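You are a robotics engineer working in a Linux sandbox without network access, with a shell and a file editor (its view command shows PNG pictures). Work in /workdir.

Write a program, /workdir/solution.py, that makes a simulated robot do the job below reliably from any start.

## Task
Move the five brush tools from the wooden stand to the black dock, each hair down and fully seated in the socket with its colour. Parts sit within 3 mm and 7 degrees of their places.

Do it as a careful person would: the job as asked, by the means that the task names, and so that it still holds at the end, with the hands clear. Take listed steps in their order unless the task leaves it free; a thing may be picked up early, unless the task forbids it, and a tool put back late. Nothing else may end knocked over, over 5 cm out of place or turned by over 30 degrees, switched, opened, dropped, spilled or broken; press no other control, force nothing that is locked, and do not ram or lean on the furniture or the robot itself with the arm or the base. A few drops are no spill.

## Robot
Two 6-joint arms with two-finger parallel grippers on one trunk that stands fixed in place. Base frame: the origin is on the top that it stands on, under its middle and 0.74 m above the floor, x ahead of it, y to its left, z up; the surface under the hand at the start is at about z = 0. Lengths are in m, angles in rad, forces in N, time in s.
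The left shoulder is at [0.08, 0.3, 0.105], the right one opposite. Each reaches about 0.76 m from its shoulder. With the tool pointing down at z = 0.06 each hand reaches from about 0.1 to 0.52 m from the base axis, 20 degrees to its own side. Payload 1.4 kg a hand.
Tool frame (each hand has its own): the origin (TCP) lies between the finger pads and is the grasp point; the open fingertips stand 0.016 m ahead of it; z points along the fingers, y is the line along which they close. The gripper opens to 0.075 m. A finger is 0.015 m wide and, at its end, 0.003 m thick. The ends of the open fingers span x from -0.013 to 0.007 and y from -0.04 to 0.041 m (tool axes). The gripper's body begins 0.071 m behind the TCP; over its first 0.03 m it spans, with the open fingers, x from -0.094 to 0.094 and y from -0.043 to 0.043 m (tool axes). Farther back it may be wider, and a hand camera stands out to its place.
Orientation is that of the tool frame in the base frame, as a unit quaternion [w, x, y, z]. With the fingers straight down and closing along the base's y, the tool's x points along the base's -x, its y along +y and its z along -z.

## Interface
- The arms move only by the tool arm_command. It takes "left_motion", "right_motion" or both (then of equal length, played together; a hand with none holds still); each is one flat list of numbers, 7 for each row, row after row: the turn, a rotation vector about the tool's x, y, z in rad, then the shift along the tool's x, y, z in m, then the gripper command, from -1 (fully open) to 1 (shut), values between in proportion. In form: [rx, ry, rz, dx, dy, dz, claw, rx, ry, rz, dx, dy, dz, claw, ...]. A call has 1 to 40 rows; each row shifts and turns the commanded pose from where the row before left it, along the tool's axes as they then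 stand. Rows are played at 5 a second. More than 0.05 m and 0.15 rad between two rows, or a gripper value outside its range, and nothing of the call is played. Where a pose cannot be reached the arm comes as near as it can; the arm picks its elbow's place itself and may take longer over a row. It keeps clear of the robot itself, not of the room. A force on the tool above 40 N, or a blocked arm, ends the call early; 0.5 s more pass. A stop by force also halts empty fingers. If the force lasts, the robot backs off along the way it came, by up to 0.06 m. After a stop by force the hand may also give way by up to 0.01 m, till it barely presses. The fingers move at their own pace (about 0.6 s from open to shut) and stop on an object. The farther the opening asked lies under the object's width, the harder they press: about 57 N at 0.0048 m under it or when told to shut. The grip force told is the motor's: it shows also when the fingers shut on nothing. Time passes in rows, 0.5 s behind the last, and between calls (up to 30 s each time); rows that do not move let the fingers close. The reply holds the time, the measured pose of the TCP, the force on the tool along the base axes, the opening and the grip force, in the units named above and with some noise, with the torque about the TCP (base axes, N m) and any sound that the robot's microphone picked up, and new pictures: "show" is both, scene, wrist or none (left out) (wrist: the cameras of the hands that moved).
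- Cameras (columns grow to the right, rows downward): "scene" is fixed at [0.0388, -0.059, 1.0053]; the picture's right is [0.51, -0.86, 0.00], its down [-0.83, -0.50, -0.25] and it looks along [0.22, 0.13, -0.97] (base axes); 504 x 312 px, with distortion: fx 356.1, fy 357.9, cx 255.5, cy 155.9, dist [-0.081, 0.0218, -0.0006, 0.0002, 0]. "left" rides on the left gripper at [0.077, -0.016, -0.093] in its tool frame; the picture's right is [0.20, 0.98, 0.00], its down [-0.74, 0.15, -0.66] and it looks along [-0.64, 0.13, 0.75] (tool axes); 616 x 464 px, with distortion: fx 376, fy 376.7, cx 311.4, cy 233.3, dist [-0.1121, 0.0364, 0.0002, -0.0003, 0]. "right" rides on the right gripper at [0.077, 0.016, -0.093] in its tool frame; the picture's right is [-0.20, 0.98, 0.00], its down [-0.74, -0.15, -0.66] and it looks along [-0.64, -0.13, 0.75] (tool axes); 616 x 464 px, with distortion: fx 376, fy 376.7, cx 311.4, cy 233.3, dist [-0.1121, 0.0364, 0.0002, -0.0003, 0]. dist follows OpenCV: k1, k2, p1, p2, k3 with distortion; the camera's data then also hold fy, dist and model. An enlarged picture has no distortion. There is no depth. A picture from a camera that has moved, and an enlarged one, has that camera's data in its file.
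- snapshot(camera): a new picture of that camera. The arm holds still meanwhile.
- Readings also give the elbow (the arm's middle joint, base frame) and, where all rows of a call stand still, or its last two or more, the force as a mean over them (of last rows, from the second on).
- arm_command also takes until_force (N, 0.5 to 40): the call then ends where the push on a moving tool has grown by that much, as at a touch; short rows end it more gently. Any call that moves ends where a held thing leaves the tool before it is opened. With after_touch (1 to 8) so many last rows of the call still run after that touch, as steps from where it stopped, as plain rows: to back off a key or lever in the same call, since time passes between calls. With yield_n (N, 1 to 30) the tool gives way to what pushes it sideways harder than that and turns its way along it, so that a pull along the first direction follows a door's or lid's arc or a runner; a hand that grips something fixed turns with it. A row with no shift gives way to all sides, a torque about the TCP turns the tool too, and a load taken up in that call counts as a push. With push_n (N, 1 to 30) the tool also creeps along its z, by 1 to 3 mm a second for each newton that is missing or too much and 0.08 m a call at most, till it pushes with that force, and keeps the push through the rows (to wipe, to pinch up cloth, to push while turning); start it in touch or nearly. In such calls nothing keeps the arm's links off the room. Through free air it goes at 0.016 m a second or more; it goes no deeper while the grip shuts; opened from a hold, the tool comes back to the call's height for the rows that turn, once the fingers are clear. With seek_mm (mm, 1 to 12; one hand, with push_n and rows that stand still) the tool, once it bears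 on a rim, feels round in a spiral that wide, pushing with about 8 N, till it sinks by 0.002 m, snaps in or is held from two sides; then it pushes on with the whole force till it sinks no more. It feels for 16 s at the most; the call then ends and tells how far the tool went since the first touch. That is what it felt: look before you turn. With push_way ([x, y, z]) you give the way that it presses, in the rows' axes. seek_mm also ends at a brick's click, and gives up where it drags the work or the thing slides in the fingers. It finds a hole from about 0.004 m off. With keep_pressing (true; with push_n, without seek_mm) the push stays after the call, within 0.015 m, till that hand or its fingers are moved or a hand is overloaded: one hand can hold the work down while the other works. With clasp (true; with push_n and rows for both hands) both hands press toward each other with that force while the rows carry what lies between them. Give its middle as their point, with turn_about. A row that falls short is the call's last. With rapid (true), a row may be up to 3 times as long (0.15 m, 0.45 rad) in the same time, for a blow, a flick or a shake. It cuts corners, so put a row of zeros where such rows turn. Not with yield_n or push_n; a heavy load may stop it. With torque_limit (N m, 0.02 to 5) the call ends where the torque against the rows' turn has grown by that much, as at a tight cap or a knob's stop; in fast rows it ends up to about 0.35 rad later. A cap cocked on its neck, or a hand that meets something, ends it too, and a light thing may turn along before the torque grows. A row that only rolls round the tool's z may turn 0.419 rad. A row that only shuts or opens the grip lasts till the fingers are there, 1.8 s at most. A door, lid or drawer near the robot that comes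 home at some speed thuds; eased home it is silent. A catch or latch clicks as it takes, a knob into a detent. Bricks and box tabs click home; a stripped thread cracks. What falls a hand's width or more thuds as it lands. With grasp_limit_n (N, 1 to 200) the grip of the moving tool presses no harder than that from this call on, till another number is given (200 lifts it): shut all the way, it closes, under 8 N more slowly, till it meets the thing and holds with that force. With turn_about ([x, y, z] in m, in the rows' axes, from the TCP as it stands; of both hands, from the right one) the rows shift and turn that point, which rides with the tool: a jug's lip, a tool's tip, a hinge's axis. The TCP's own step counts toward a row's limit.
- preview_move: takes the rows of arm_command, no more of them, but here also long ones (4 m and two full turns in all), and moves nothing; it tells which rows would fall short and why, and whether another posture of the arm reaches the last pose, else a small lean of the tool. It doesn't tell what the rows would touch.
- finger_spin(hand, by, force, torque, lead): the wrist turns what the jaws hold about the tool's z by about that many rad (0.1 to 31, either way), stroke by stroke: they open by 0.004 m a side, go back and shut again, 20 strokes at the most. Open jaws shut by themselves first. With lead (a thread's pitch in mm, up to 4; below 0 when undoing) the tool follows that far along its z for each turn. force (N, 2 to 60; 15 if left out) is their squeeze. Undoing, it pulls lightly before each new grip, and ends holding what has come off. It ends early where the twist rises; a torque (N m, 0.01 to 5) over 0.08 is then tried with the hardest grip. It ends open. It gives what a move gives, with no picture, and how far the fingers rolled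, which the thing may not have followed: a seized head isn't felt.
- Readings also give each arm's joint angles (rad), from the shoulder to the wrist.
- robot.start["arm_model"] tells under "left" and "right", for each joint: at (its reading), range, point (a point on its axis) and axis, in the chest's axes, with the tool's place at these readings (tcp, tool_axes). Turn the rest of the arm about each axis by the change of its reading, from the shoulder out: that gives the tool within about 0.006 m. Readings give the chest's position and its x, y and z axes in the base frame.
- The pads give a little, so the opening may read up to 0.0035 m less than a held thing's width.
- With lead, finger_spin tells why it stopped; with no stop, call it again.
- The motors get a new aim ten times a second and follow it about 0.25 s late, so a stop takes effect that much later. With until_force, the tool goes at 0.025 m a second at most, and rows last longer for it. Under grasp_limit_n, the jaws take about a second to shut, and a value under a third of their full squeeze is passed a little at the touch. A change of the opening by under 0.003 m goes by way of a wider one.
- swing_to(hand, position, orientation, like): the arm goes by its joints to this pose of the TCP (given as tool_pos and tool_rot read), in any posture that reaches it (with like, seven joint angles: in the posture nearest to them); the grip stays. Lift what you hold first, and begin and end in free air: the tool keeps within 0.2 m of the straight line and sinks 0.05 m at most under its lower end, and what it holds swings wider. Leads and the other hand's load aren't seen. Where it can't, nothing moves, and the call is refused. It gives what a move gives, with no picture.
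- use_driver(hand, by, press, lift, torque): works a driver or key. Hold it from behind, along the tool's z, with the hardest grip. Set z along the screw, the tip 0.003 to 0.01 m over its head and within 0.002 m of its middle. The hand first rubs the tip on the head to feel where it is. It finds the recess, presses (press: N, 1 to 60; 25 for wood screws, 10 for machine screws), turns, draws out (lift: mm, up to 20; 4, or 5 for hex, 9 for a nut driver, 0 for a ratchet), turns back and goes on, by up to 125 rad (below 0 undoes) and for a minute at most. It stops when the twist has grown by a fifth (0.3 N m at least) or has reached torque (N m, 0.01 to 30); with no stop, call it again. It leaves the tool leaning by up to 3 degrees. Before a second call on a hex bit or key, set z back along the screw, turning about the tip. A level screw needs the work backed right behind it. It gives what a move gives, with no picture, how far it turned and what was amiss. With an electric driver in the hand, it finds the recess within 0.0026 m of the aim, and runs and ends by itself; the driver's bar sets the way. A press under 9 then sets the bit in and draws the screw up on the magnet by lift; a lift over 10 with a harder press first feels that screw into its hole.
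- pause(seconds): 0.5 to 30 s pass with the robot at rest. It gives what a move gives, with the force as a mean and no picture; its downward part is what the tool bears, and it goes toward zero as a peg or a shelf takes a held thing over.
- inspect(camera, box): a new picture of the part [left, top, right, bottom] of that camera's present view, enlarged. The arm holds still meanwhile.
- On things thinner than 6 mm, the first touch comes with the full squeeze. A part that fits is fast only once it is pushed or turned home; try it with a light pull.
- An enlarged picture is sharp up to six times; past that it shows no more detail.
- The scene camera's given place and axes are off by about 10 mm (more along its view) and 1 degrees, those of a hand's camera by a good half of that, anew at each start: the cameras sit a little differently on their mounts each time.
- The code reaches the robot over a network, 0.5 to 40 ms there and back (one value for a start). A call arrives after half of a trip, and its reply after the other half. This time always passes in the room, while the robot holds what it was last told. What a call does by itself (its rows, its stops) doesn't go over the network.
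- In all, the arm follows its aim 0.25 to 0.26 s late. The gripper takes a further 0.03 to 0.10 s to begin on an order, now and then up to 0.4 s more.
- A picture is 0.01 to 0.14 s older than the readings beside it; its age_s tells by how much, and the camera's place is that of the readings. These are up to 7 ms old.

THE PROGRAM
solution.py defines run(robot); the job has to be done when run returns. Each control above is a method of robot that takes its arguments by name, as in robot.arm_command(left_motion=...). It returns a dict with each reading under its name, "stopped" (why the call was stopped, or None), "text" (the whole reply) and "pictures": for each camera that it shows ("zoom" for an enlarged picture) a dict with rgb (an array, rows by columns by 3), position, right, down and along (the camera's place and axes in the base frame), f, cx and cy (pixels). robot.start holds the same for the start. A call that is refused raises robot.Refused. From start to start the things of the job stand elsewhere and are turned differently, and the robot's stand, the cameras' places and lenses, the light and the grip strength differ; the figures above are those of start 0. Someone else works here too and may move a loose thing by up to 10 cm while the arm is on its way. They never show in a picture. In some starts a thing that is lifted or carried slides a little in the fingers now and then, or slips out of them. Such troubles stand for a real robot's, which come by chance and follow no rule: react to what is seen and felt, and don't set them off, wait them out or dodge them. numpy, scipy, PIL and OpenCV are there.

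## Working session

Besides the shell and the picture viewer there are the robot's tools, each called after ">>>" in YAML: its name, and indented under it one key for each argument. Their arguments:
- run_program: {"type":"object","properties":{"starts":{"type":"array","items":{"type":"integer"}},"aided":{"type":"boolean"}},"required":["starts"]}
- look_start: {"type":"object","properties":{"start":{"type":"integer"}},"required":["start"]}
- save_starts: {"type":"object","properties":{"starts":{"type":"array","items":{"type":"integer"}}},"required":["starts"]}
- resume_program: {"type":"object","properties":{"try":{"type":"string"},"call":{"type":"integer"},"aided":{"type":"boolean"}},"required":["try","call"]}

Start 0 reads:
t: 0.0
left_tool_pos: [0.3983, 0.2977, 0.1318]
left_tool_rot: [0.001, -0.001, 1.0, -0.001]
left_wrist_force: [-1.2, -0.3, -0.9]
left_wrist_torque: [-0.05, 0.02, 0.0]
left_opening: 0.0751
left_grip_force: 0.2
left_joint angles: [0.005, 0.435, 0.0, 1.265, 1.44, 1.569, 0.007]
left_elbow: [0.1909, 0.299, 0.3439]
right_tool_pos: [0.3983, -0.2979, 0.1324]
right_tool_rot: [0.002, 0.001, 1.0, 0.001]
right_wrist_force: [0.3, 0.8, -0.5]
right_wrist_torque: [0.03, 0.01, -0.01]
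right_opening: 0.0751
right_grip_force: 0.0
right_joint angles: [0.005, 0.435, 0.0, 1.264, 1.44, 1.569, 0.007]
right_elbow: [0.1909, -0.299, 0.344]
chest position: [0.0001, 0.0, 0.105]
chest axes: [[1.0, 0.0, 0.0], [0.0, 1.0, 0.0], [0.0, 0.0, 1.0]]
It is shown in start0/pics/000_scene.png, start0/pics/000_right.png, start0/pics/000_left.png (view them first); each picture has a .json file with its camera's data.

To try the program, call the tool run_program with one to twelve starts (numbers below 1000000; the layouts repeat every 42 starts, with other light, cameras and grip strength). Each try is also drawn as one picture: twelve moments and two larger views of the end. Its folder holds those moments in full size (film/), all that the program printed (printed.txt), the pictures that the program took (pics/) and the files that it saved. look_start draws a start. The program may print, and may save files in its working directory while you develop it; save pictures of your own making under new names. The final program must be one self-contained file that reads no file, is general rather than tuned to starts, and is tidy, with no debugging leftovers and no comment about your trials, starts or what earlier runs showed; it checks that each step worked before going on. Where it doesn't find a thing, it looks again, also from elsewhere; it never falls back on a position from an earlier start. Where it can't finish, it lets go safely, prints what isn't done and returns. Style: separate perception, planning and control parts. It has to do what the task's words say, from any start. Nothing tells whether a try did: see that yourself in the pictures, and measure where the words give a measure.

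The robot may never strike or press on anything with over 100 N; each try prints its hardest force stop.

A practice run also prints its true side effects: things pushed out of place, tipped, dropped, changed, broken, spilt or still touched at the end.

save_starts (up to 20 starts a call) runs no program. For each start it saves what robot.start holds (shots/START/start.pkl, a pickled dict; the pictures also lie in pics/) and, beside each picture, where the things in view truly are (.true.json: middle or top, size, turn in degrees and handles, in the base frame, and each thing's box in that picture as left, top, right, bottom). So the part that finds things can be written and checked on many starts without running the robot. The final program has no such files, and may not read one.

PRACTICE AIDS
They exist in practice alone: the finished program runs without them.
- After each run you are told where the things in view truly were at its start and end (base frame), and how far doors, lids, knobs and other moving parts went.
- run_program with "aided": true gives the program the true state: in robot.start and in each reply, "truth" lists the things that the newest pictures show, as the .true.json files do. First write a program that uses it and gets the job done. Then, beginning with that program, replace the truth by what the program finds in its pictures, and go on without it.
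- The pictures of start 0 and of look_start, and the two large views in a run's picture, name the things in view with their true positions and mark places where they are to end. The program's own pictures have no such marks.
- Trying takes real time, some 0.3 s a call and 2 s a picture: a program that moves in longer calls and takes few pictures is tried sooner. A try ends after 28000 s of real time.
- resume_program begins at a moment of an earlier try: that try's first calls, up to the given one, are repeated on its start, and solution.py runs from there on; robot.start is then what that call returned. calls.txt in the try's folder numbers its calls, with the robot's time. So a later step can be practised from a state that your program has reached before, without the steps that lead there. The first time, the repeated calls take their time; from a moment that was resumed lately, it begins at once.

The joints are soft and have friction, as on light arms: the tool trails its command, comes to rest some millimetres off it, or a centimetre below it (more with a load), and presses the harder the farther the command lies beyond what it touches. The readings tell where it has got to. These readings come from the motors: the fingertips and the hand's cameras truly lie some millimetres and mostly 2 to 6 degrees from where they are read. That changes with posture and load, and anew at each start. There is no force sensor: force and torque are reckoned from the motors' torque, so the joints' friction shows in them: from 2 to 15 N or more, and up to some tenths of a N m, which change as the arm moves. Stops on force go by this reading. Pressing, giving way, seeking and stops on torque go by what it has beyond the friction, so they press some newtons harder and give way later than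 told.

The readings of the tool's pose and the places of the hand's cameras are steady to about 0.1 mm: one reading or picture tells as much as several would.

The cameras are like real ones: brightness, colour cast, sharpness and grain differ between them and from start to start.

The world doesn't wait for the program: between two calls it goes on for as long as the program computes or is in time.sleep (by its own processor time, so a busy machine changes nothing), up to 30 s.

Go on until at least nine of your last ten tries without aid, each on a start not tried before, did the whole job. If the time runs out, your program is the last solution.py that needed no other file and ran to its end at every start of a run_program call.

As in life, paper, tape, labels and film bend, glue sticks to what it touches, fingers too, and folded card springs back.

```bash
cd /workdir; ls -laR . | head -50; for f in start0/pics/*.json; do echo $f; cat $f; echo; done; nproc; python3 -c "import cv2, scipy, numpy; print(cv2.__version__, scipy.__version__, numpy.__version__)"
```

```text
.:
total 16
drwxr-xr-x  4 agent agent 4096 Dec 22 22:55 .
drwxr-xr-x 22 root  root  4096 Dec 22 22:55 ..
drwxr-xr-x  2 agent agent 4096 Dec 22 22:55 pics
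drwxr-xr-x  3 agent agent 4096 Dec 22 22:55 start0

./pics:
total 8
drwxr-xr-x 2 agent agent 4096 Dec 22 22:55 .
drwxr-xr-x 4 agent agent 4096 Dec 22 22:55 ..

./start0:
total 12
drwxr-xr-x 3 agent agent 4096 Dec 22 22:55 .
drwxr-xr-x 4 agent agent 4096 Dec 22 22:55 ..
drwxr-xr-x 2 agent agent 4096 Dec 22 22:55 pics

./start0/pics:
total 888
drwxr-xr-x 2 agent agent   4096 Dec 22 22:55 .
drwxr-xr-x 3 agent agent   4096 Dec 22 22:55 ..
-rw-r--r-- 1 agent agent    277 Jan  1  1970 000_left.json
-rw-r--r-- 1 agent agent 273924 Jan  1  1970 000_left.png
-rw-r--r-- 1 agent agent    277 Jan  1  1970 000_right.json
-rw-r--r-- 1 agent agent 354127 Jan  1  1970 000_right.png
-rw-r--r-- 1 agent agent    276 Jan  1  1970 000_scene.json
-rw-r--r-- 1 agent agent 256049 Jan  1  1970 000_scene.png
start0/pics/000_left.json
{"position": [0.3198, 0.2818, 0.225], "right": [-0.2047, 0.9789, -0.0054], "down": [0.7365, 0.1576, 0.6579], "along": [0.6448, 0.1307, -0.7532], "f": 376.0, "cx": 311.4, "cy": 233.3, "fy": 376.7, "dist": [-0.1121, 0.0364, 0.0002, -0.0003, 0], "model": "radial", "age_s": 0.015}
start0/pics/000_right.json
{"position": [0.3208, -0.2812, 0.2256], "right": [0.2049, 0.9788, -0.0], "down": [0.7358, -0.1541, 0.6595], "along": [0.6455, -0.1352, -0.7517], "f": 376.0, "cx": 311.4, "cy": 233.3, "fy": 376.7, "dist": [-0.1121, 0.0364, 0.0002, -0.0003, 0], "model": "radial", "age_s": 0.041}
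start0/pics/000_scene.json
{"position": [0.0388, -0.059, 1.0053], "right": [0.5142, -0.8577, 0.0], "down": [-0.8295, -0.4973, -0.2543], "along": [0.2181, 0.1307, -0.9671], "f": 356.1, "cx": 255.5, "cy": 155.9, "fy": 357.9, "dist": [-0.081, 0.0218, -0.0006, 0.0002, 0], "model": "radial", "age_s": 0.087}
2
4.12.0 1.16.1 2.3.5
```

View /workdir/start0/pics/000_scene.png

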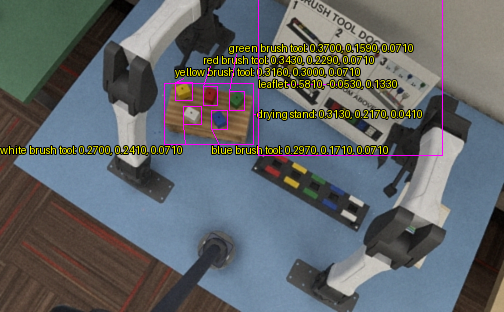

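View /workdir/start0/pics/000_right.png

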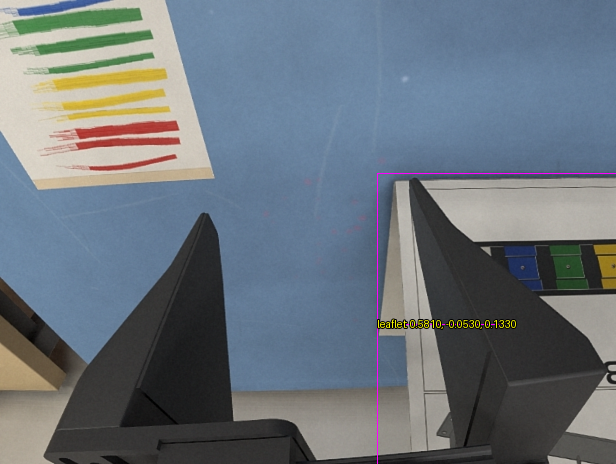

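View /workdir/start0/pics/000_left.png

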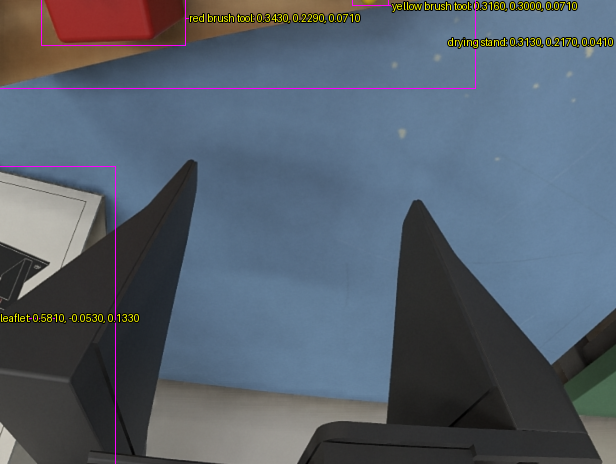

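>>> save_starts:
  starts: [0,1,2,3,4,5,6,7,8,9,10,11,12,13,14,15,16,17,18,19]

```text
shots/0: start.pkl, pics/000_scene.true.json, pics/000_right.true.json, pics/000_left.true.json
shots/1: start.pkl, pics/000_scene.true.json, pics/000_right.true.json, pics/000_left.true.json
shots/2: start.pkl, pics/000_scene.true.json, pics/000_right.true.json, pics/000_left.true.json
shots/3: start.pkl, pics/000_scene.true.json, pics/000_right.true.json, pics/000_left.true.json
shots/4: start.pkl, pics/000_scene.true.json, pics/000_right.true.json, pics/000_left.true.json
shots/5: start.pkl, pics/000_scene.true.json, pics/000_right.true.json, pics/000_left.true.json
shots/6: start.pkl, pics/000_scene.true.json, pics/000_right.true.json, pics/000_left.true.json
shots/7: start.pkl, pics/000_scene.true.json, pics/000_right.true.json, pics/000_left.true.json
shots/8: start.pkl, pics/000_scene.true.json, pics/000_right.true.json, pics/000_left.true.json
shots/9: start.pkl, pics/000_scene.true.json, pics/000_right.true.json, pics/000_left.true.json
shots/10: start.pkl, pics/000_scene.true.json, pics/000_right.true.json, pics/000_left.true.json
shots/11: start.pkl, pics/000_scene.true.json, pics/000_right.true.json, pics/000_left.true.json
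shots/12: start.pkl, pics/000_scene.true.json, pics/000_right.true.json, pics/000_left.true.json
shots/13: start.pkl, pics/000_scene.true.json, pics/000_right.true.json, pics/000_left.true.json
shots/14: start.pkl, pics/000_scene.true.json, pics/000_right.true.json, pics/000_left.true.json
shots/15: start.pkl, pics/000_scene.true.json, pics/000_right.true.json, pics/000_left.true.json
shots/16: start.pkl, pics/000_scene.true.json, pics/000_right.true.json, pics/000_left.true.json
shots/17: start.pkl, pics/000_scene.true.json, pics/000_right.true.json, pics/000_left.true.json
shots/18: start.pkl, pics/000_scene.true.json, pics/000_right.true.json, pics/000_left.true.json
shots/19: start.pkl, pics/000_scene.true.json, pics/000_right.true.json, pics/000_left.true.json
```

>>> look_start:
  start: 1

```text
t: 0.0
left_tool_pos: [0.3984, 0.298, 0.1341]
left_tool_rot: [0.002, -0.002, 1.0, -0.002]
left_wrist_force: [0.2, 0.1, 0.2]
left_wrist_torque: [-0.02, -0.03, 0.01]
left_opening: 0.0749
left_grip_force: 0.2
left_joint angles: [0.003, 0.435, 0.0, 1.258, 1.447, 1.567, 0.007]
left_elbow: [0.191, 0.3, 0.3451]
right_tool_pos: [0.3984, -0.2982, 0.1305]
right_tool_rot: [0.001, 0.002, 1.0, 0.002]
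right_wrist_force: [0.3, 0.4, 0.6]
right_wrist_torque: [-0.03, 0.0, -0.01]
right_opening: 0.0749
right_grip_force: 0.1
right_joint angles: [0.003, 0.433, 0.0, 1.272, 1.433, 1.567, 0.009]
right_elbow: [0.1911, -0.2999, 0.3449]
chest position: [-0.0, 0.0002, 0.1052]
chest axes: [[1.0, 0.0, 0.0], [0.0, 1.0, 0.0], [0.0, 0.0, 1.0]]
pictures: runs/002_start1/pics/000_scene.png, runs/002_start1/pics/000_right.png, runs/002_start1/pics/000_left.png
```

```bash
cd /workdir; ls shots/0 shots/0/pics; for f in shots/0/pics/*.true.json; do echo $f; cat $f; echo; done; python3 -c "
import pickle
s=pickle.load(open('shots/0/start.pkl','rb'))
for k,v in s.items():
    if k=='pictures':
        for c,p in v.items(): print(c,{a:(b if a!='rgb' else b.shape) for a,b in p.items()})
    else: print(k,repr(v))
"
```

```text
shots/0:
pics
start.pkl

shots/0/pics:
000_left.json
000_left.png
000_left.true.json
000_right.json
000_right.png
000_right.true.json
000_scene.json
000_scene.png
000_scene.true.json
shots/0/pics/000_left.true.json
{"time_s": 0.0, "things": [{"name": "yellow brush tool", "centre": [0.316, 0.3, 0.071], "size": [0.036, 0.028, 0.104], "yaw": -34.0, "tilt": 0, "foot_top_z": [0.019, 0.123], "box": [352, -11, 388, 5]}, {"name": "blue brush tool", "centre": [0.297, 0.171, 0.071], "size": [0.036, 0.028, 0.104], "yaw": -119.0, "tilt": 0, "foot_top_z": [0.019, 0.123]}, {"name": "red brush tool", "centre": [0.343, 0.229, 0.071], "size": [0.036, 0.028, 0.104], "yaw": 11.0, "tilt": 0, "foot_top_z": [0.019, 0.123], "box": [41, -9, 185, 45]}, {"name": "white brush tool", "centre": [0.27, 0.241, 0.071], "size": [0.036, 0.028, 0.104], "yaw": -89.0, "tilt": 0, "foot_top_z": [0.019, 0.123]}, {"name": "green brush tool", "centre": [0.37, 0.159, 0.071], "size": [0.036, 0.028, 0.104], "yaw": -9.0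, "tilt": 0, "foot_top_z": [0.019, 0.123]}, {"name": "drying stand", "centre": [0.313, 0.217, 0.041], "size": [0.23, 0.12, 0.082], "yaw": -69.0, "tilt": 0, "foot_top_z": [0.0, 0.082], "box": [-4, -8, 475, 88]}, {"name": "leaflet", "centre": [0.581, -0.053, 0.133], "size": [0.42, 0.193, 0.265], "yaw": -95.0, "tilt": 0, "foot_top_z": [0.0, 0.265], "box": [-6, 166, 115, 473]}]}
shots/0/pics/000_right.true.json
{"time_s": 0.0, "things": [{"name": "yellow brush tool", "centre": [0.316, 0.3, 0.071], "size": [0.036, 0.028, 0.104], "yaw": -34.0, "tilt": 0, "foot_top_z": [0.019, 0.123]}, {"name": "blue brush tool", "centre": [0.297, 0.171, 0.071], "size": [0.036, 0.028, 0.104], "yaw": -119.0, "tilt": 0, "foot_top_z": [0.019, 0.123]}, {"name": "red brush tool", "centre": [0.343, 0.229, 0.071], "size": [0.036, 0.028, 0.104], "yaw": 11.0, "tilt": 0, "foot_top_z": [0.019, 0.123]}, {"name": "white brush tool", "centre": [0.27, 0.241, 0.071], "size": [0.036, 0.028, 0.104], "yaw": -89.0, "tilt": 0, "foot_top_z": [0.019, 0.123]}, {"name": "green brush tool", "centre": [0.37, 0.159, 0.071], "size": [0.036, 0.028, 0.104], "yaw": -9.0, "tilt": 0, "foot_top_z": [0.019, 0.123]}, {"name": "drying stand", "centre": [0.313, 0.217, 0.041], "size": [0.23, 0.12, 0.082], "yaw": -69.0, "tilt": 0, "foot_top_z": [0.0, 0.082]}, {"name": "leaflet", "centre": [0.581, -0.053, 0.133], "size": [0.42, 0.193, 0.265], "yaw": -95.0, "tilt": 0, "foot_top_z": [0.0, 0.265], "box": [377, 173, 628, 478]}]}
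shots/0/pics/000_scene.true.json
{"time_s": 0.0, "things": [{"name": "yellow brush tool", "centre": [0.316, 0.3, 0.071], "size": [0.036, 0.028, 0.104], "yaw": -34.0, "tilt": 0, "foot_top_z": [0.019, 0.123], "box": [175, 82, 192, 100]}, {"name": "blue brush tool", "centre": [0.297, 0.171, 0.071], "size": [0.036, 0.028, 0.104], "yaw": -119.0, "tilt": 0, "foot_top_z": [0.019, 0.123], "box": [211, 110, 227, 129]}, {"name": "red brush tool", "centre": [0.343, 0.229, 0.071], "size": [0.036, 0.028, 0.104], "yaw": 11.0, "tilt": 0, "foot_top_z": [0.019, 0.123], "box": [203, 86, 217, 105]}, {"name": "white brush tool", "centre": [0.27, 0.241, 0.071], "size": [0.036, 0.028, 0.104], "yaw": -89.0, "tilt": 0, "foot_top_z": [0.019, 0.123], "box": [183, 106, 201, 124]}, {"name": "green brush tool", "centre": [0.37, 0.159, 0.071], "size": [0.036, 0.028, 0.104], "yaw": -9.0, "tilt": 0, "foot_top_z": [0.019, 0.123], "box": [229, 91, 244, 110]}, {"name": "drying stand", "centre": [0.313, 0.217, 0.041], "size": [0.23, 0.12, 0.082], "yaw": -69.0, "tilt": 0, "foot_top_z": [0.0, 0.082], "box": [164, 83, 253, 144]}, {"name": "leaflet", "centre": [0.581, -0.053, 0.133], "size": [0.42, 0.193, 0.265], "yaw": -95.0, "tilt": 0, "foot_top_z": [0.0, 0.265], "box": [258, -10, 442, 155]}]}
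stopped None
text 't: 0.0\nleft_tool_pos: [0.3983, 0.2977, 0.1318]\nleft_tool_rot: [0.001, -0.001, 1.0, -0.001]\nleft_wrist_force: [-1.2, -0.3, -0.9]\nleft_wrist_torque: [-0.05, 0.02, 0.0]\nleft_opening: 0.0751\nleft_grip_force: 0.2\nleft_joint angles: [0.005, 0.435, 0.0, 1.265, 1.44, 1.569, 0.007]\nleft_elbow: [0.1909, 0.299, 0.3439]\nright_tool_pos: [0.3983, -0.2979, 0.1324]\nright_tool_rot: [0.002, 0.001, 1.0, 0.001]\nright_wrist_force: [0.3, 0.8, -0.5]\nright_wrist_torque: [0.03, 0.01, -0.01]\nright_opening: 0.0751\nright_grip_force: 0.0\nright_joint angles: [0.005, 0.435, 0.0, 1.264, 1.44, 1.569, 0.007]\nright_elbow: [0.1909, -0.299, 0.344]\nchest position: [0.0001, 0.0, 0.105]\nchest axes: [[1.0, 0.0, 0.0], [0.0, 1.0, 0.0], [0.0, 0.0, 1.0]]'
t 0.0
left_tool_pos [0.3983, 0.2977, 0.1318]
left_tool_rot [0.001, -0.001, 1.0, -0.001]
left_wrist_force [-1.2, -0.3, -0.9]
left_wrist_torque [-0.05, 0.02, 0.0]
left_opening 0.0751
left_grip_force 0.2
left_joint angles [0.005, 0.435, 0.0, 1.265, 1.44, 1.569, 0.007]
left_elbow [0.1909, 0.299, 0.3439]
right_tool_pos [0.3983, -0.2979, 0.1324]
right_tool_rot [0.002, 0.001, 1.0, 0.001]
right_wrist_force [0.3, 0.8, -0.5]
right_wrist_torque [0.03, 0.01, -0.01]
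right_opening 0.0751
right_grip_force 0.0
right_joint angles [0.005, 0.435, 0.0, 1.264, 1.44, 1.569, 0.007]
right_elbow [0.1909, -0.299, 0.344]
chest position [0.0001, 0.0, 0.105]
chest axes [[1.0, 0.0, 0.0], [0.0, 1.0, 0.0], [0.0, 0.0, 1.0]]
scene {'position': array([ 0.0388, -0.059 ,  1.0053]), 'right': array([ 0.5142, -0.8577,  0.    ]), 'down': array([-0.8295, -0.4973, -0.2543]), 'along': array([ 0.2181,  0.1307, -0.9671]), 'f': 356.1, 'cx': 255.5, 'cy': 155.9, 'fy': 357.9, 'dist': array([-0.081 ,  0.0218, -0.0006,  0.0002,  0.    ]), 'model': 'radial', 'age_s': 0.087, 'rgb': (312, 504, 3)}
right {'position': array([ 0.3208, -0.2812,  0.2256]), 'right': array([ 0.2049,  0.9788, -0.    ]), 'down': array([ 0.7358, -0.1541,  0.6595]), 'along': array([ 0.6455, -0.1352, -0.7517]), 'f': 376.0, 'cx': 311.4, 'cy': 233.3, 'fy': 376.7, 'dist': array([-0.1121,  0.0364,  0.0002, -0.0003,  0.    ]), 'model': 'radial', 'age_s': 0.041, 'rgb': (464, 616, 3)}
left {'position': array([0.3198, 0.2818, 0.225 ]), 'right': array([-0.2047,  0.9789, -0.0054]), 'down': array([0.7365, 0.1576, 0.6579]), 'along': array([ 0.6448,  0.1307, -0.7532]), 'f': 376.0, 'cx': 311.4, 'cy': 233.3, 'fy': 376.7, 'dist': array([-0.1121,  0.0364,  0.0002, -0.0003,  0.    ]), 'model': 'radial', 'age_s': 0.015, 'rgb': (464, 616, 3)}
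arm_model {'left': {'at': [0.00454, 0.43476, 0.0, 1.26554, 1.43955, 1.56818, 0.00663], 'range': [[-2.58309, 3.01942], [-1.53589, 2.05949], [0.0, 0.0], [0.03491, 3.05433], [-1.53589, 1.53589], [0.03491, 3.10669], [-2.05949, 2.05949]], 'point': [[0.06, 0.3, -0.0409], [0.08, 0.2999, 0.0], [0.08, 0.2999, 0.0], [0.1912, 0.2994, 0.2395], [0.4419, 0.2983, 0.2673], [0.4815, 0.2981, 0.1934], [0.4421, 0.2982, 0.158]], 'axis': [[0.0, 0.0, -1.0], [0.0045, 1.0, 0.0], [0.0, 0.0, 0.0], [0.0045, 1.0, 0.0], [0.0045, 1.0, 0.0], [1.0, -0.0045, 0.0017], [-0.0017, 0.0026, 1.0]], 'slides': [False, False, False, False, False, False, False], 'tcp': [0.3983, 0.2978, 0.027], 'tool_axes': [[-1.0, -0.0021, -0.0017], [-0.0021, 1.0, -0.0026], [0.0017, -0.0026, -1.0]]}, 'right': {'at': [0.00506, 0.43494, 0.0, 1.26327, 1.44059, 1.5694, 0.00698], 'range': [[-2.58309, 3.01942], [-1.53589, 2.05949], [0.0, 0.0], [0.03491, 3.05433], [-1.53589, 1.53589], [0.03491, 3.10669], [-2.05949, 2.05949]], 'point': [[0.06, -0.3, -0.0409], [0.08, -0.2999, 0.0], [0.08, -0.2999, 0.0], [0.1912, -0.2993, 0.2395], [0.4419, -0.2981, 0.2679], [0.4816, -0.2979, 0.194], [0.4422, -0.298, 0.1586]], 'axis': [[0.0, 0.0, 1.0], [-0.005, 1.0, 0.0], [0.0, 0.0, 0.0], [-0.005, 1.0, 0.0], [-0.005, 1.0, 0.0], [-1.0, -0.005, -0.0028], [0.0028, 0.0013, -1.0]], 'slides': [False, False, False, False, False, False, False], 'tcp': [0.3985, -0.2978, 0.0274], 'tool_axes': [[-1.0, 0.002, -0.0028], [0.002, 1.0, 0.0013], [0.0028, 0.0013, -1.0]]}}
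```

View /workdir/runs/002_start1/pics/000_scene.png

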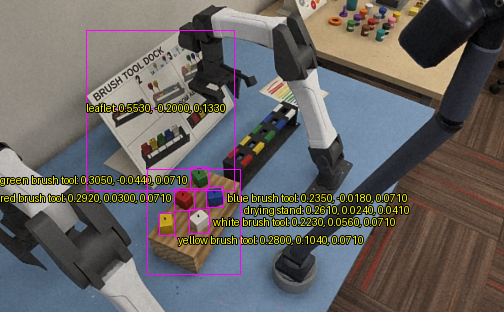

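>>> save_starts:
  starts: [20,21,22,23,24,25,26,27,28,29,30,31,32,33,34,35,36,37,38,39]

```text
shots/20: start.pkl, pics/000_scene.true.json, pics/000_right.true.json, pics/000_left.true.json
shots/21: start.pkl, pics/000_scene.true.json, pics/000_right.true.json, pics/000_left.true.json
shots/22: start.pkl, pics/000_scene.true.json, pics/000_right.true.json, pics/000_left.true.json
shots/23: start.pkl, pics/000_scene.true.json, pics/000_right.true.json, pics/000_left.true.json
shots/24: start.pkl, pics/000_scene.true.json, pics/000_right.true.json, pics/000_left.true.json
shots/25: start.pkl, pics/000_scene.true.json, pics/000_right.true.json, pics/000_left.true.json
shots/26: start.pkl, pics/000_scene.true.json, pics/000_right.true.json, pics/000_left.true.json
shots/27: start.pkl, pics/000_scene.true.json, pics/000_right.true.json, pics/000_left.true.json
shots/28: start.pkl, pics/000_scene.true.json, pics/000_right.true.json, pics/000_left.true.json
shots/29: start.pkl, pics/000_scene.true.json, pics/000_right.true.json, pics/000_left.true.json
shots/30: start.pkl, pics/000_scene.true.json, pics/000_right.true.json, pics/000_left.true.json
shots/31: start.pkl, pics/000_scene.true.json, pics/000_right.true.json, pics/000_left.true.json
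shots/32: start.pkl, pics/000_scene.true.json, pics/000_right.true.json, pics/000_left.true.json
shots/33: start.pkl, pics/000_scene.true.json, pics/000_right.true.json, pics/000_left.true.json
shots/34: start.pkl, pics/000_scene.true.json, pics/000_right.true.json, pics/000_left.true.json
shots/35: start.pkl, pics/000_scene.true.json, pics/000_right.true.json, pics/000_left.true.json
shots/36: start.pkl, pics/000_scene.true.json, pics/000_right.true.json, pics/000_left.true.json
shots/37: start.pkl, pics/000_scene.true.json, pics/000_right.true.json, pics/000_left.true.json
shots/38: start.pkl, pics/000_scene.true.json, pics/000_right.true.json, pics/000_left.true.json
shots/39: start.pkl, pics/000_scene.true.json, pics/000_right.true.json, pics/000_left.true.json
```

>>> save_starts:
  starts: [40,41,42,43,44,45,46,47,48,49]

```text
shots/40: start.pkl, pics/000_scene.true.json, pics/000_right.true.json, pics/000_left.true.json
shots/41: start.pkl, pics/000_scene.true.json, pics/000_right.true.json, pics/000_left.true.json
shots/42: start.pkl, pics/000_scene.true.json, pics/000_right.true.json, pics/000_left.true.json
shots/43: start.pkl, pics/000_scene.true.json, pics/000_right.true.json, pics/000_left.true.json
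shots/44: start.pkl, pics/000_scene.true.json, pics/000_right.true.json, pics/000_left.true.json
shots/45: start.pkl, pics/000_scene.true.json, pics/000_right.true.json, pics/000_left.true.json
shots/46: start.pkl, pics/000_scene.true.json, pics/000_right.true.json, pics/000_left.true.json
shots/47: start.pkl, pics/000_scene.true.json, pics/000_right.true.json, pics/000_left.true.json
shots/48: start.pkl, pics/000_scene.true.json, pics/000_right.true.json, pics/000_left.true.json
shots/49: start.pkl, pics/000_scene.true.json, pics/000_right.true.json, pics/000_left.true.json
```

```bash
cd /workdir; mkdir -p dev tmp; cat > dev/mont.py <<'E'
import pickle,cv2,numpy as np,json
for m in range(4):
    ims=[]
    for i in range(m*12,m*12+12):
        s=pickle.load(open(f'shots/{i}/start.pkl','rb'))
        im=s['pictures']['scene']['rgb'][:,:,::-1].copy()
        im=cv2.resize(im,(504,312))
        cv2.putText(im,str(i),(5,25),0,0.9,(0,255,255),2)
        ims.append(im)
    cv2.imwrite(f'tmp/m{m}.png',np.vstack([np.hstack(ims[r*3:r*3+3]) for r in range(4)]))
for i in range(50):
    s=pickle.load(open(f'shots/{i}/start.pkl','rb'))
    p=s['pictures']['scene']
    t=json.load(open(f'shots/{i}/pics/000_scene.true.json'))['things']
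    d={x['name']:x for x in t}
    print(i,p['rgb'].shape,p['position'],p['f'],[(n,d[n]['centre'],d[n]['yaw'],d[n]['size']) for n in d if 'brush' not in n and n!='leaflet'],d.get('leaflet',{}).get('centre'),d.get('leaflet',{}).get('yaw'), s['left_tool_pos'],s['right_tool_pos'])
E
python3 dev/mont.py
```

```text
0 (312, 504, 3) [ 0.0388 -0.059   1.0053] 356.1 [('drying stand', [0.313, 0.217, 0.041], -69.0, [0.23, 0.12, 0.082])] [0.581, -0.053, 0.133] -95.0 [0.3983, 0.2977, 0.1318] [0.3983, -0.2979, 0.1324]
1 (312, 504, 3) [-0.1597  0.3954  0.8269] 390.3 [('drying stand', [0.261, 0.024, 0.041], -80.0, [0.23, 0.12, 0.082])] [0.553, -0.2, 0.133] -86.0 [0.3984, 0.298, 0.1341] [0.3984, -0.2982, 0.1305]
2 (312, 504, 3) [ 0.1519 -0.0709  0.9906] 306.9 [('drying stand', [0.364, 0.161, 0.041], -110.0, [0.23, 0.12, 0.082])] [0.641, -0.069, 0.133] -85.0 [0.397, 0.2976, 0.133] [0.3971, -0.2978, 0.1311]
3 (312, 504, 3) [-0.0189  0.0347  1.3073] 390.3 [('drying stand', [0.387, 0.144, 0.041], -105.0, [0.23, 0.12, 0.082])] [0.623, -0.047, 0.133] -97.0 [0.3988, 0.2981, 0.1312] [0.3995, -0.2976, 0.1306]
4 (312, 504, 3) [-0.1985 -0.3857  0.7859] 390.3 [('drying stand', [0.298, 0.28, 0.041], -123.0, [0.23, 0.12, 0.082])] [0.574, 0.076, 0.133] -95.0 [0.3971, 0.298, 0.1345] [0.3975, -0.2978, 0.1357]
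5 (312, 504, 3) [-1.0000e-03  8.6000e-03  1.0664e+00] 373.5 [('drying stand', [0.23, 0.07, 0.041], -99.0, [0.23, 0.12, 0.082])] [0.528, -0.055, 0.133] -86.0 [0.3982, 0.2976, 0.133] [0.3985, -0.2984, 0.1309]
6 (312, 504, 3) [ 0.0277 -0.0946  1.0154] 390.3 [('drying stand', [0.233, 0.124, 0.041], -53.0, [0.23, 0.12, 0.082])] [0.568, -0.048, 0.133] -83.0 [0.3983, 0.2976, 0.1354] [0.3985, -0.2979, 0.1308]
7 (312, 504, 3) [-0.0417  0.3285  0.919 ] 342.2 [('drying stand', [0.289, 0.06, 0.041], -64.0, [0.23, 0.12, 0.082])] [0.539, -0.247, 0.133] -99.0 [0.3966, 0.2976, 0.1324] [0.3991, -0.2981, 0.131]
8 (312, 504, 3) [-0.0162  0.1255  1.0207] 340.8 [('drying stand', [0.201, 0.029, 0.041], -127.0, [0.23, 0.12, 0.082])] [0.542, -0.001, 0.133] -92.0 [0.3986, 0.2977, 0.1314] [0.3988, -0.2982, 0.1307]
9 (312, 504, 3) [0.0053 0.0964 1.0015] 370.6 [('drying stand', [0.313, 0.081, 0.041], -110.0, [0.23, 0.12, 0.082])] [0.565, -0.203, 0.133] -86.0 [0.3984, 0.2978, 0.1322] [0.3994, -0.2978, 0.1302]
10 (312, 504, 3) [ 0.0866 -0.2212  0.9599] 298.8 [('drying stand', [0.393, 0.176, 0.041], -89.0, [0.23, 0.12, 0.082])] [0.623, -0.108, 0.133] -89.0 [0.3977, 0.2977, 0.1389] [0.3999, -0.2977, 0.1306]
11 (312, 504, 3) [-0.1418  0.3468  0.9072] 384.1 [('drying stand', [0.255, 0.122, 0.041], -80.0, [0.23, 0.12, 0.082])] [0.584, -0.23, 0.133] -89.0 [0.399, 0.2977, 0.1253] [0.3981, -0.2982, 0.1306]
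12 (312, 504, 3) [-0.2736  0.2947  0.6214] 390.3 [('drying stand', [0.373, 0.133, 0.041], -97.0, [0.23, 0.12, 0.082])] [0.633, -0.021, 0.133] -69.0 [0.3989, 0.2974, 0.1224] [0.3985, -0.298, 0.131]
13 (312, 504, 3) [ 0.0014 -0.072   1.0471] 324.8 [('drying stand', [0.18, 0.042, 0.041], -100.0, [0.23, 0.12, 0.082])] [0.583, -0.114, 0.133] -73.0 [0.3995, 0.2978, 0.1194] [0.397, -0.298, 0.1311]
14 (312, 504, 3) [-0.0744  0.0133  0.6294] 256.8 [('drying stand', [0.305, 0.192, 0.041], -112.0, [0.23, 0.12, 0.082])] [0.573, -0.062, 0.133] -80.0 [0.3972, 0.2982, 0.134] [0.3979, -0.298, 0.1345]
15 (312, 504, 3) [-0.0421 -0.0513  1.01  ] 376.7 [('drying stand', [0.209, 0.187, 0.041], -86.0, [0.23, 0.12, 0.082])] [0.599, 0.021, 0.133] -95.0 [0.3984, 0.2978, 0.1289] [0.3984, -0.2983, 0.1297]
16 (312, 504, 3) [0.0682 0.0395 0.9951] 353.4 [('drying stand', [0.353, 0.232, 0.041], -93.0, [0.23, 0.12, 0.082])] [0.589, 0.065, 0.133] -103.0 [0.3986, 0.2977, 0.1253] [0.3976, -0.298, 0.1259]
17 (312, 504, 3) [-0.0738  0.1407  1.2736] 390.3 [('drying stand', [0.384, 0.15, 0.041], -115.0, [0.23, 0.12, 0.082])] [0.666, -0.074, 0.133] -89.0 [0.3974, 0.2976, 0.1319] [0.3973, -0.298, 0.131]
18 (312, 504, 3) [ 0.0776 -0.4067  1.0363] 349.5 [('drying stand', [0.249, 0.062, 0.041], -108.0, [0.23, 0.12, 0.082])] [0.597, -0.26, 0.133] -88.0 [0.3984, 0.2979, 0.132] [0.3981, -0.298, 0.1309]
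19 (312, 504, 3) [-0.112  -0.0073  1.0468] 390.3 [('drying stand', [0.193, 0.1, 0.041], -63.0, [0.23, 0.12, 0.082])] [0.515, -0.18, 0.133] -92.0 [0.3997, 0.2974, 0.1167] [0.3974, -0.2983, 0.13]
20 (312, 504, 3) [0.0155 0.6619 0.4663] 390.3 [('drying stand', [0.361, 0.141, 0.041], -72.0, [0.23, 0.12, 0.082])] [0.613, -0.084, 0.133] -85.0 [0.3984, 0.2981, 0.1338] [0.3988, -0.2986, 0.1309]
21 (312, 504, 3) [-0.3792  0.3724  0.7096] 390.3 [('drying stand', [0.238, 0.137, 0.041], -115.0, [0.23, 0.12, 0.082])] [0.61, -0.173, 0.133] -73.0 [0.3997, 0.2978, 0.1193] [0.3971, -0.2982, 0.1313]
22 (312, 504, 3) [ 0.0573 -0.1474  1.0022] 329.3 [('drying stand', [0.317, 0.196, 0.041], -113.0, [0.23, 0.12, 0.082])] [0.558, -0.161, 0.133] -93.0 [0.3979, 0.298, 0.1246] [0.3994, -0.2974, 0.1081]
23 (312, 504, 3) [ 0.1096 -0.2142  1.0662] 357.9 [('drying stand', [0.263, 0.065, 0.041], -60.0, [0.23, 0.12, 0.082])] [0.659, -0.18, 0.133] -76.0 [0.397, 0.2978, 0.1319] [0.3984, -0.2977, 0.1308]
24 (312, 504, 3) [ 0.118  -0.1294  0.9916] 293.6 [('drying stand', [0.352, 0.199, 0.041], -79.0, [0.23, 0.12, 0.082])] [0.648, -0.044, 0.133] -87.0 [0.3987, 0.2981, 0.13] [0.3983, -0.2978, 0.1305]
25 (312, 504, 3) [-0.2541  0.4068  0.6526] 390.3 [('drying stand', [0.354, 0.109, 0.041], -100.0, [0.23, 0.12, 0.082])] [0.607, -0.105, 0.133] -75.0 [0.3979, 0.2978, 0.132] [0.3977, -0.298, 0.1308]
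26 (312, 504, 3) [-0.428   0.2816  0.7133] 390.3 [('drying stand', [0.203, 0.075, 0.041], -101.0, [0.23, 0.12, 0.082])] [0.551, -0.144, 0.133] -70.0 [0.3971, 0.2977, 0.1322] [0.3976, -0.2979, 0.1308]
27 (312, 504, 3) [ 0.0475 -0.1638  0.9536] 332.6 [('drying stand', [0.374, 0.128, 0.041], -61.0, [0.23, 0.12, 0.082])] [0.658, -0.08, 0.133] -85.0 [0.3987, 0.2975, 0.1312] [0.3994, -0.2981, 0.1303]
28 (312, 504, 3) [-0.0816 -0.0061  0.6199] 267.1 [('drying stand', [0.343, 0.152, 0.041], -81.0, [0.23, 0.12, 0.082])] [0.647, -0.172, 0.133] -95.0 [0.3984, 0.2979, 0.1289] [0.3983, -0.2979, 0.1309]
29 (312, 504, 3) [0.0759 0.0157 1.0021] 390.3 [('drying stand', [0.35, 0.163, 0.041], -98.0, [0.23, 0.12, 0.082])] [0.571, -0.028, 0.133] -92.0 [0.3981, 0.2975, 0.1316] [0.399, -0.2981, 0.1309]
30 (312, 504, 3) [ 0.0517 -0.5372  0.8558] 310.2 [('drying stand', [0.349, 0.188, 0.041], -114.0, [0.23, 0.12, 0.082])] [0.638, -0.174, 0.133] -89.0 [0.3077, 0.2978, 0.1312] [0.3977, -0.2977, 0.1311]
31 (312, 504, 3) [-0.0487  0.0972  0.9999] 390.3 [('drying stand', [0.351, 0.132, 0.041], -88.0, [0.23, 0.12, 0.082])] [0.473, -0.222, 0.133] -92.0 [0.3979, 0.2979, 0.1316] [0.3063, -0.2983, 0.1308]
32 (312, 504, 3) [ 0.0804 -0.9052  0.418 ] 390.3 [('drying stand', [0.204, 0.093, 0.041], -67.0, [0.23, 0.12, 0.082])] [0.464, -0.185, 0.133] -77.0 [0.3986, 0.2976, 0.129] [0.3083, -0.2979, 0.1304]
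33 (312, 504, 3) [0.0667 0.5268 0.808 ] 333.8 [('drying stand', [0.213, 0.025, 0.041], -129.0, [0.23, 0.12, 0.082])] [0.648, -0.229, 0.133] -106.0 [0.3983, 0.2981, 0.1288] [0.3979, -0.2979, 0.131]
34 (312, 504, 3) [-0.0082 -0.2085  1.0595] 390.3 [('drying stand', [0.306, 0.03, 0.041], -70.0, [0.23, 0.12, 0.082])] [0.607, -0.274, 0.133] -86.0 [0.399, 0.2976, 0.1232] [0.398, -0.298, 0.131]
35 (312, 504, 3) [ 0.032  -0.0284  1.0063] 390.3 [('drying stand', [0.352, 0.087, 0.041], -95.0, [0.23, 0.12, 0.082])] [0.592, -0.066, 0.133] -106.0 [0.399, 0.2975, 0.1259] [0.3978, -0.298, 0.1306]
36 (312, 504, 3) [-0.1798 -0.2866  1.3916] 390.3 [('drying stand', [0.186, 0.015, 0.041], -114.0, [0.23, 0.12, 0.082])] [0.547, -0.227, 0.133] -85.0 [0.3985, 0.2979, 0.1317] [0.3978, -0.2985, 0.1307]
37 (312, 504, 3) [-0.0541 -0.1526  0.9843] 390.3 [('drying stand', [0.272, 0.231, 0.041], -118.0, [0.23, 0.12, 0.082])] [0.57, -0.112, 0.133] -100.0 [0.3983, 0.2978, 0.1309] [0.3984, -0.2979, 0.1312]
38 (312, 504, 3) [-0.233   1.5472  1.4598] 390.3 [('drying stand', [0.375, 0.171, 0.041], -105.0, [0.23, 0.12, 0.082])] [0.634, -0.164, 0.133] -107.0 [0.399, 0.2976, 0.1215] [0.3986, -0.298, 0.1309]
39 (312, 504, 3) [0.0184 0.0399 1.0382] 376.9 [('drying stand', [0.307, 0.054, 0.041], -54.0, [0.23, 0.12, 0.082])] [0.568, -0.097, 0.133] -90.0 [0.4, 0.2979, 0.1159] [0.3972, -0.2978, 0.131]
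40 (312, 504, 3) [-0.4734 -0.9214  1.2807] 390.3 [('drying stand', [0.336, 0.146, 0.041], -89.0, [0.23, 0.12, 0.082])] [0.635, -0.206, 0.133] -99.0 [0.3972, 0.2979, 0.132] [0.3981, -0.2982, 0.1309]
41 (312, 504, 3) [-0.0276  0.206   0.9717] 309.8 [('drying stand', [0.212, 0.109, 0.041], -116.0, [0.23, 0.12, 0.082])] [0.574, -0.115, 0.133] -95.0 [0.398, 0.2975, 0.1317] [0.3983, -0.2976, 0.1308]
42 (312, 504, 3) [ 0.057  -0.0623  1.0098] 350.1 [('drying stand', [0.313, 0.217, 0.041], -69.0, [0.23, 0.12, 0.082])] [0.581, -0.053, 0.133] -95.0 [0.3981, 0.2979, 0.127] [0.3986, -0.2977, 0.1277]
43 (312, 504, 3) [-0.1498  0.0965  1.3581] 390.3 [('drying stand', [0.261, 0.024, 0.041], -80.0, [0.23, 0.12, 0.082])] [0.553, -0.2, 0.133] -86.0 [0.3985, 0.2978, 0.1338] [0.3986, -0.2983, 0.131]
44 (312, 504, 3) [ 0.0024 -0.0175  0.9444] 390.3 [('drying stand', [0.364, 0.161, 0.041], -110.0, [0.23, 0.12, 0.082])] [0.641, -0.069, 0.133] -85.0 [0.397, 0.2976, 0.133] [0.3973, -0.2978, 0.1313]
45 (312, 504, 3) [0.1553 0.1972 0.9571] 329.1 [('drying stand', [0.387, 0.144, 0.041], -105.0, [0.23, 0.12, 0.082])] [0.623, -0.047, 0.133] -97.0 [0.3988, 0.2978, 0.1311] [0.3998, -0.2974, 0.1306]
46 (312, 504, 3) [ 0.0318 -0.2294  0.9776] 390.3 [('drying stand', [0.298, 0.28, 0.041], -123.0, [0.23, 0.12, 0.082])] [0.574, 0.076, 0.133] -95.0 [0.3971, 0.298, 0.1344] [0.3976, -0.2978, 0.1356]
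47 (312, 504, 3) [-0.1354  0.0273  1.0221] 390.3 [('drying stand', [0.23, 0.07, 0.041], -99.0, [0.23, 0.12, 0.082])] [0.528, -0.055, 0.133] -86.0 [0.3977, 0.2977, 0.133] [0.3985, -0.2986, 0.1308]
48 (312, 504, 3) [-0.0881  0.4344  0.822 ] 368.3 [('drying stand', [0.233, 0.124, 0.041], -53.0, [0.23, 0.12, 0.082])] [0.568, -0.048, 0.133] -83.0 [0.3978, 0.2974, 0.1355] [0.3987, -0.2979, 0.1309]
49 (312, 504, 3) [0.017  0.021  1.0416] 390.3 [('drying stand', [0.289, 0.06, 0.041], -64.0, [0.23, 0.12, 0.082])] [0.539, -0.247, 0.133] -99.0 [0.397, 0.2977, 0.1323] [0.399, -0.2981, 0.1307]
```

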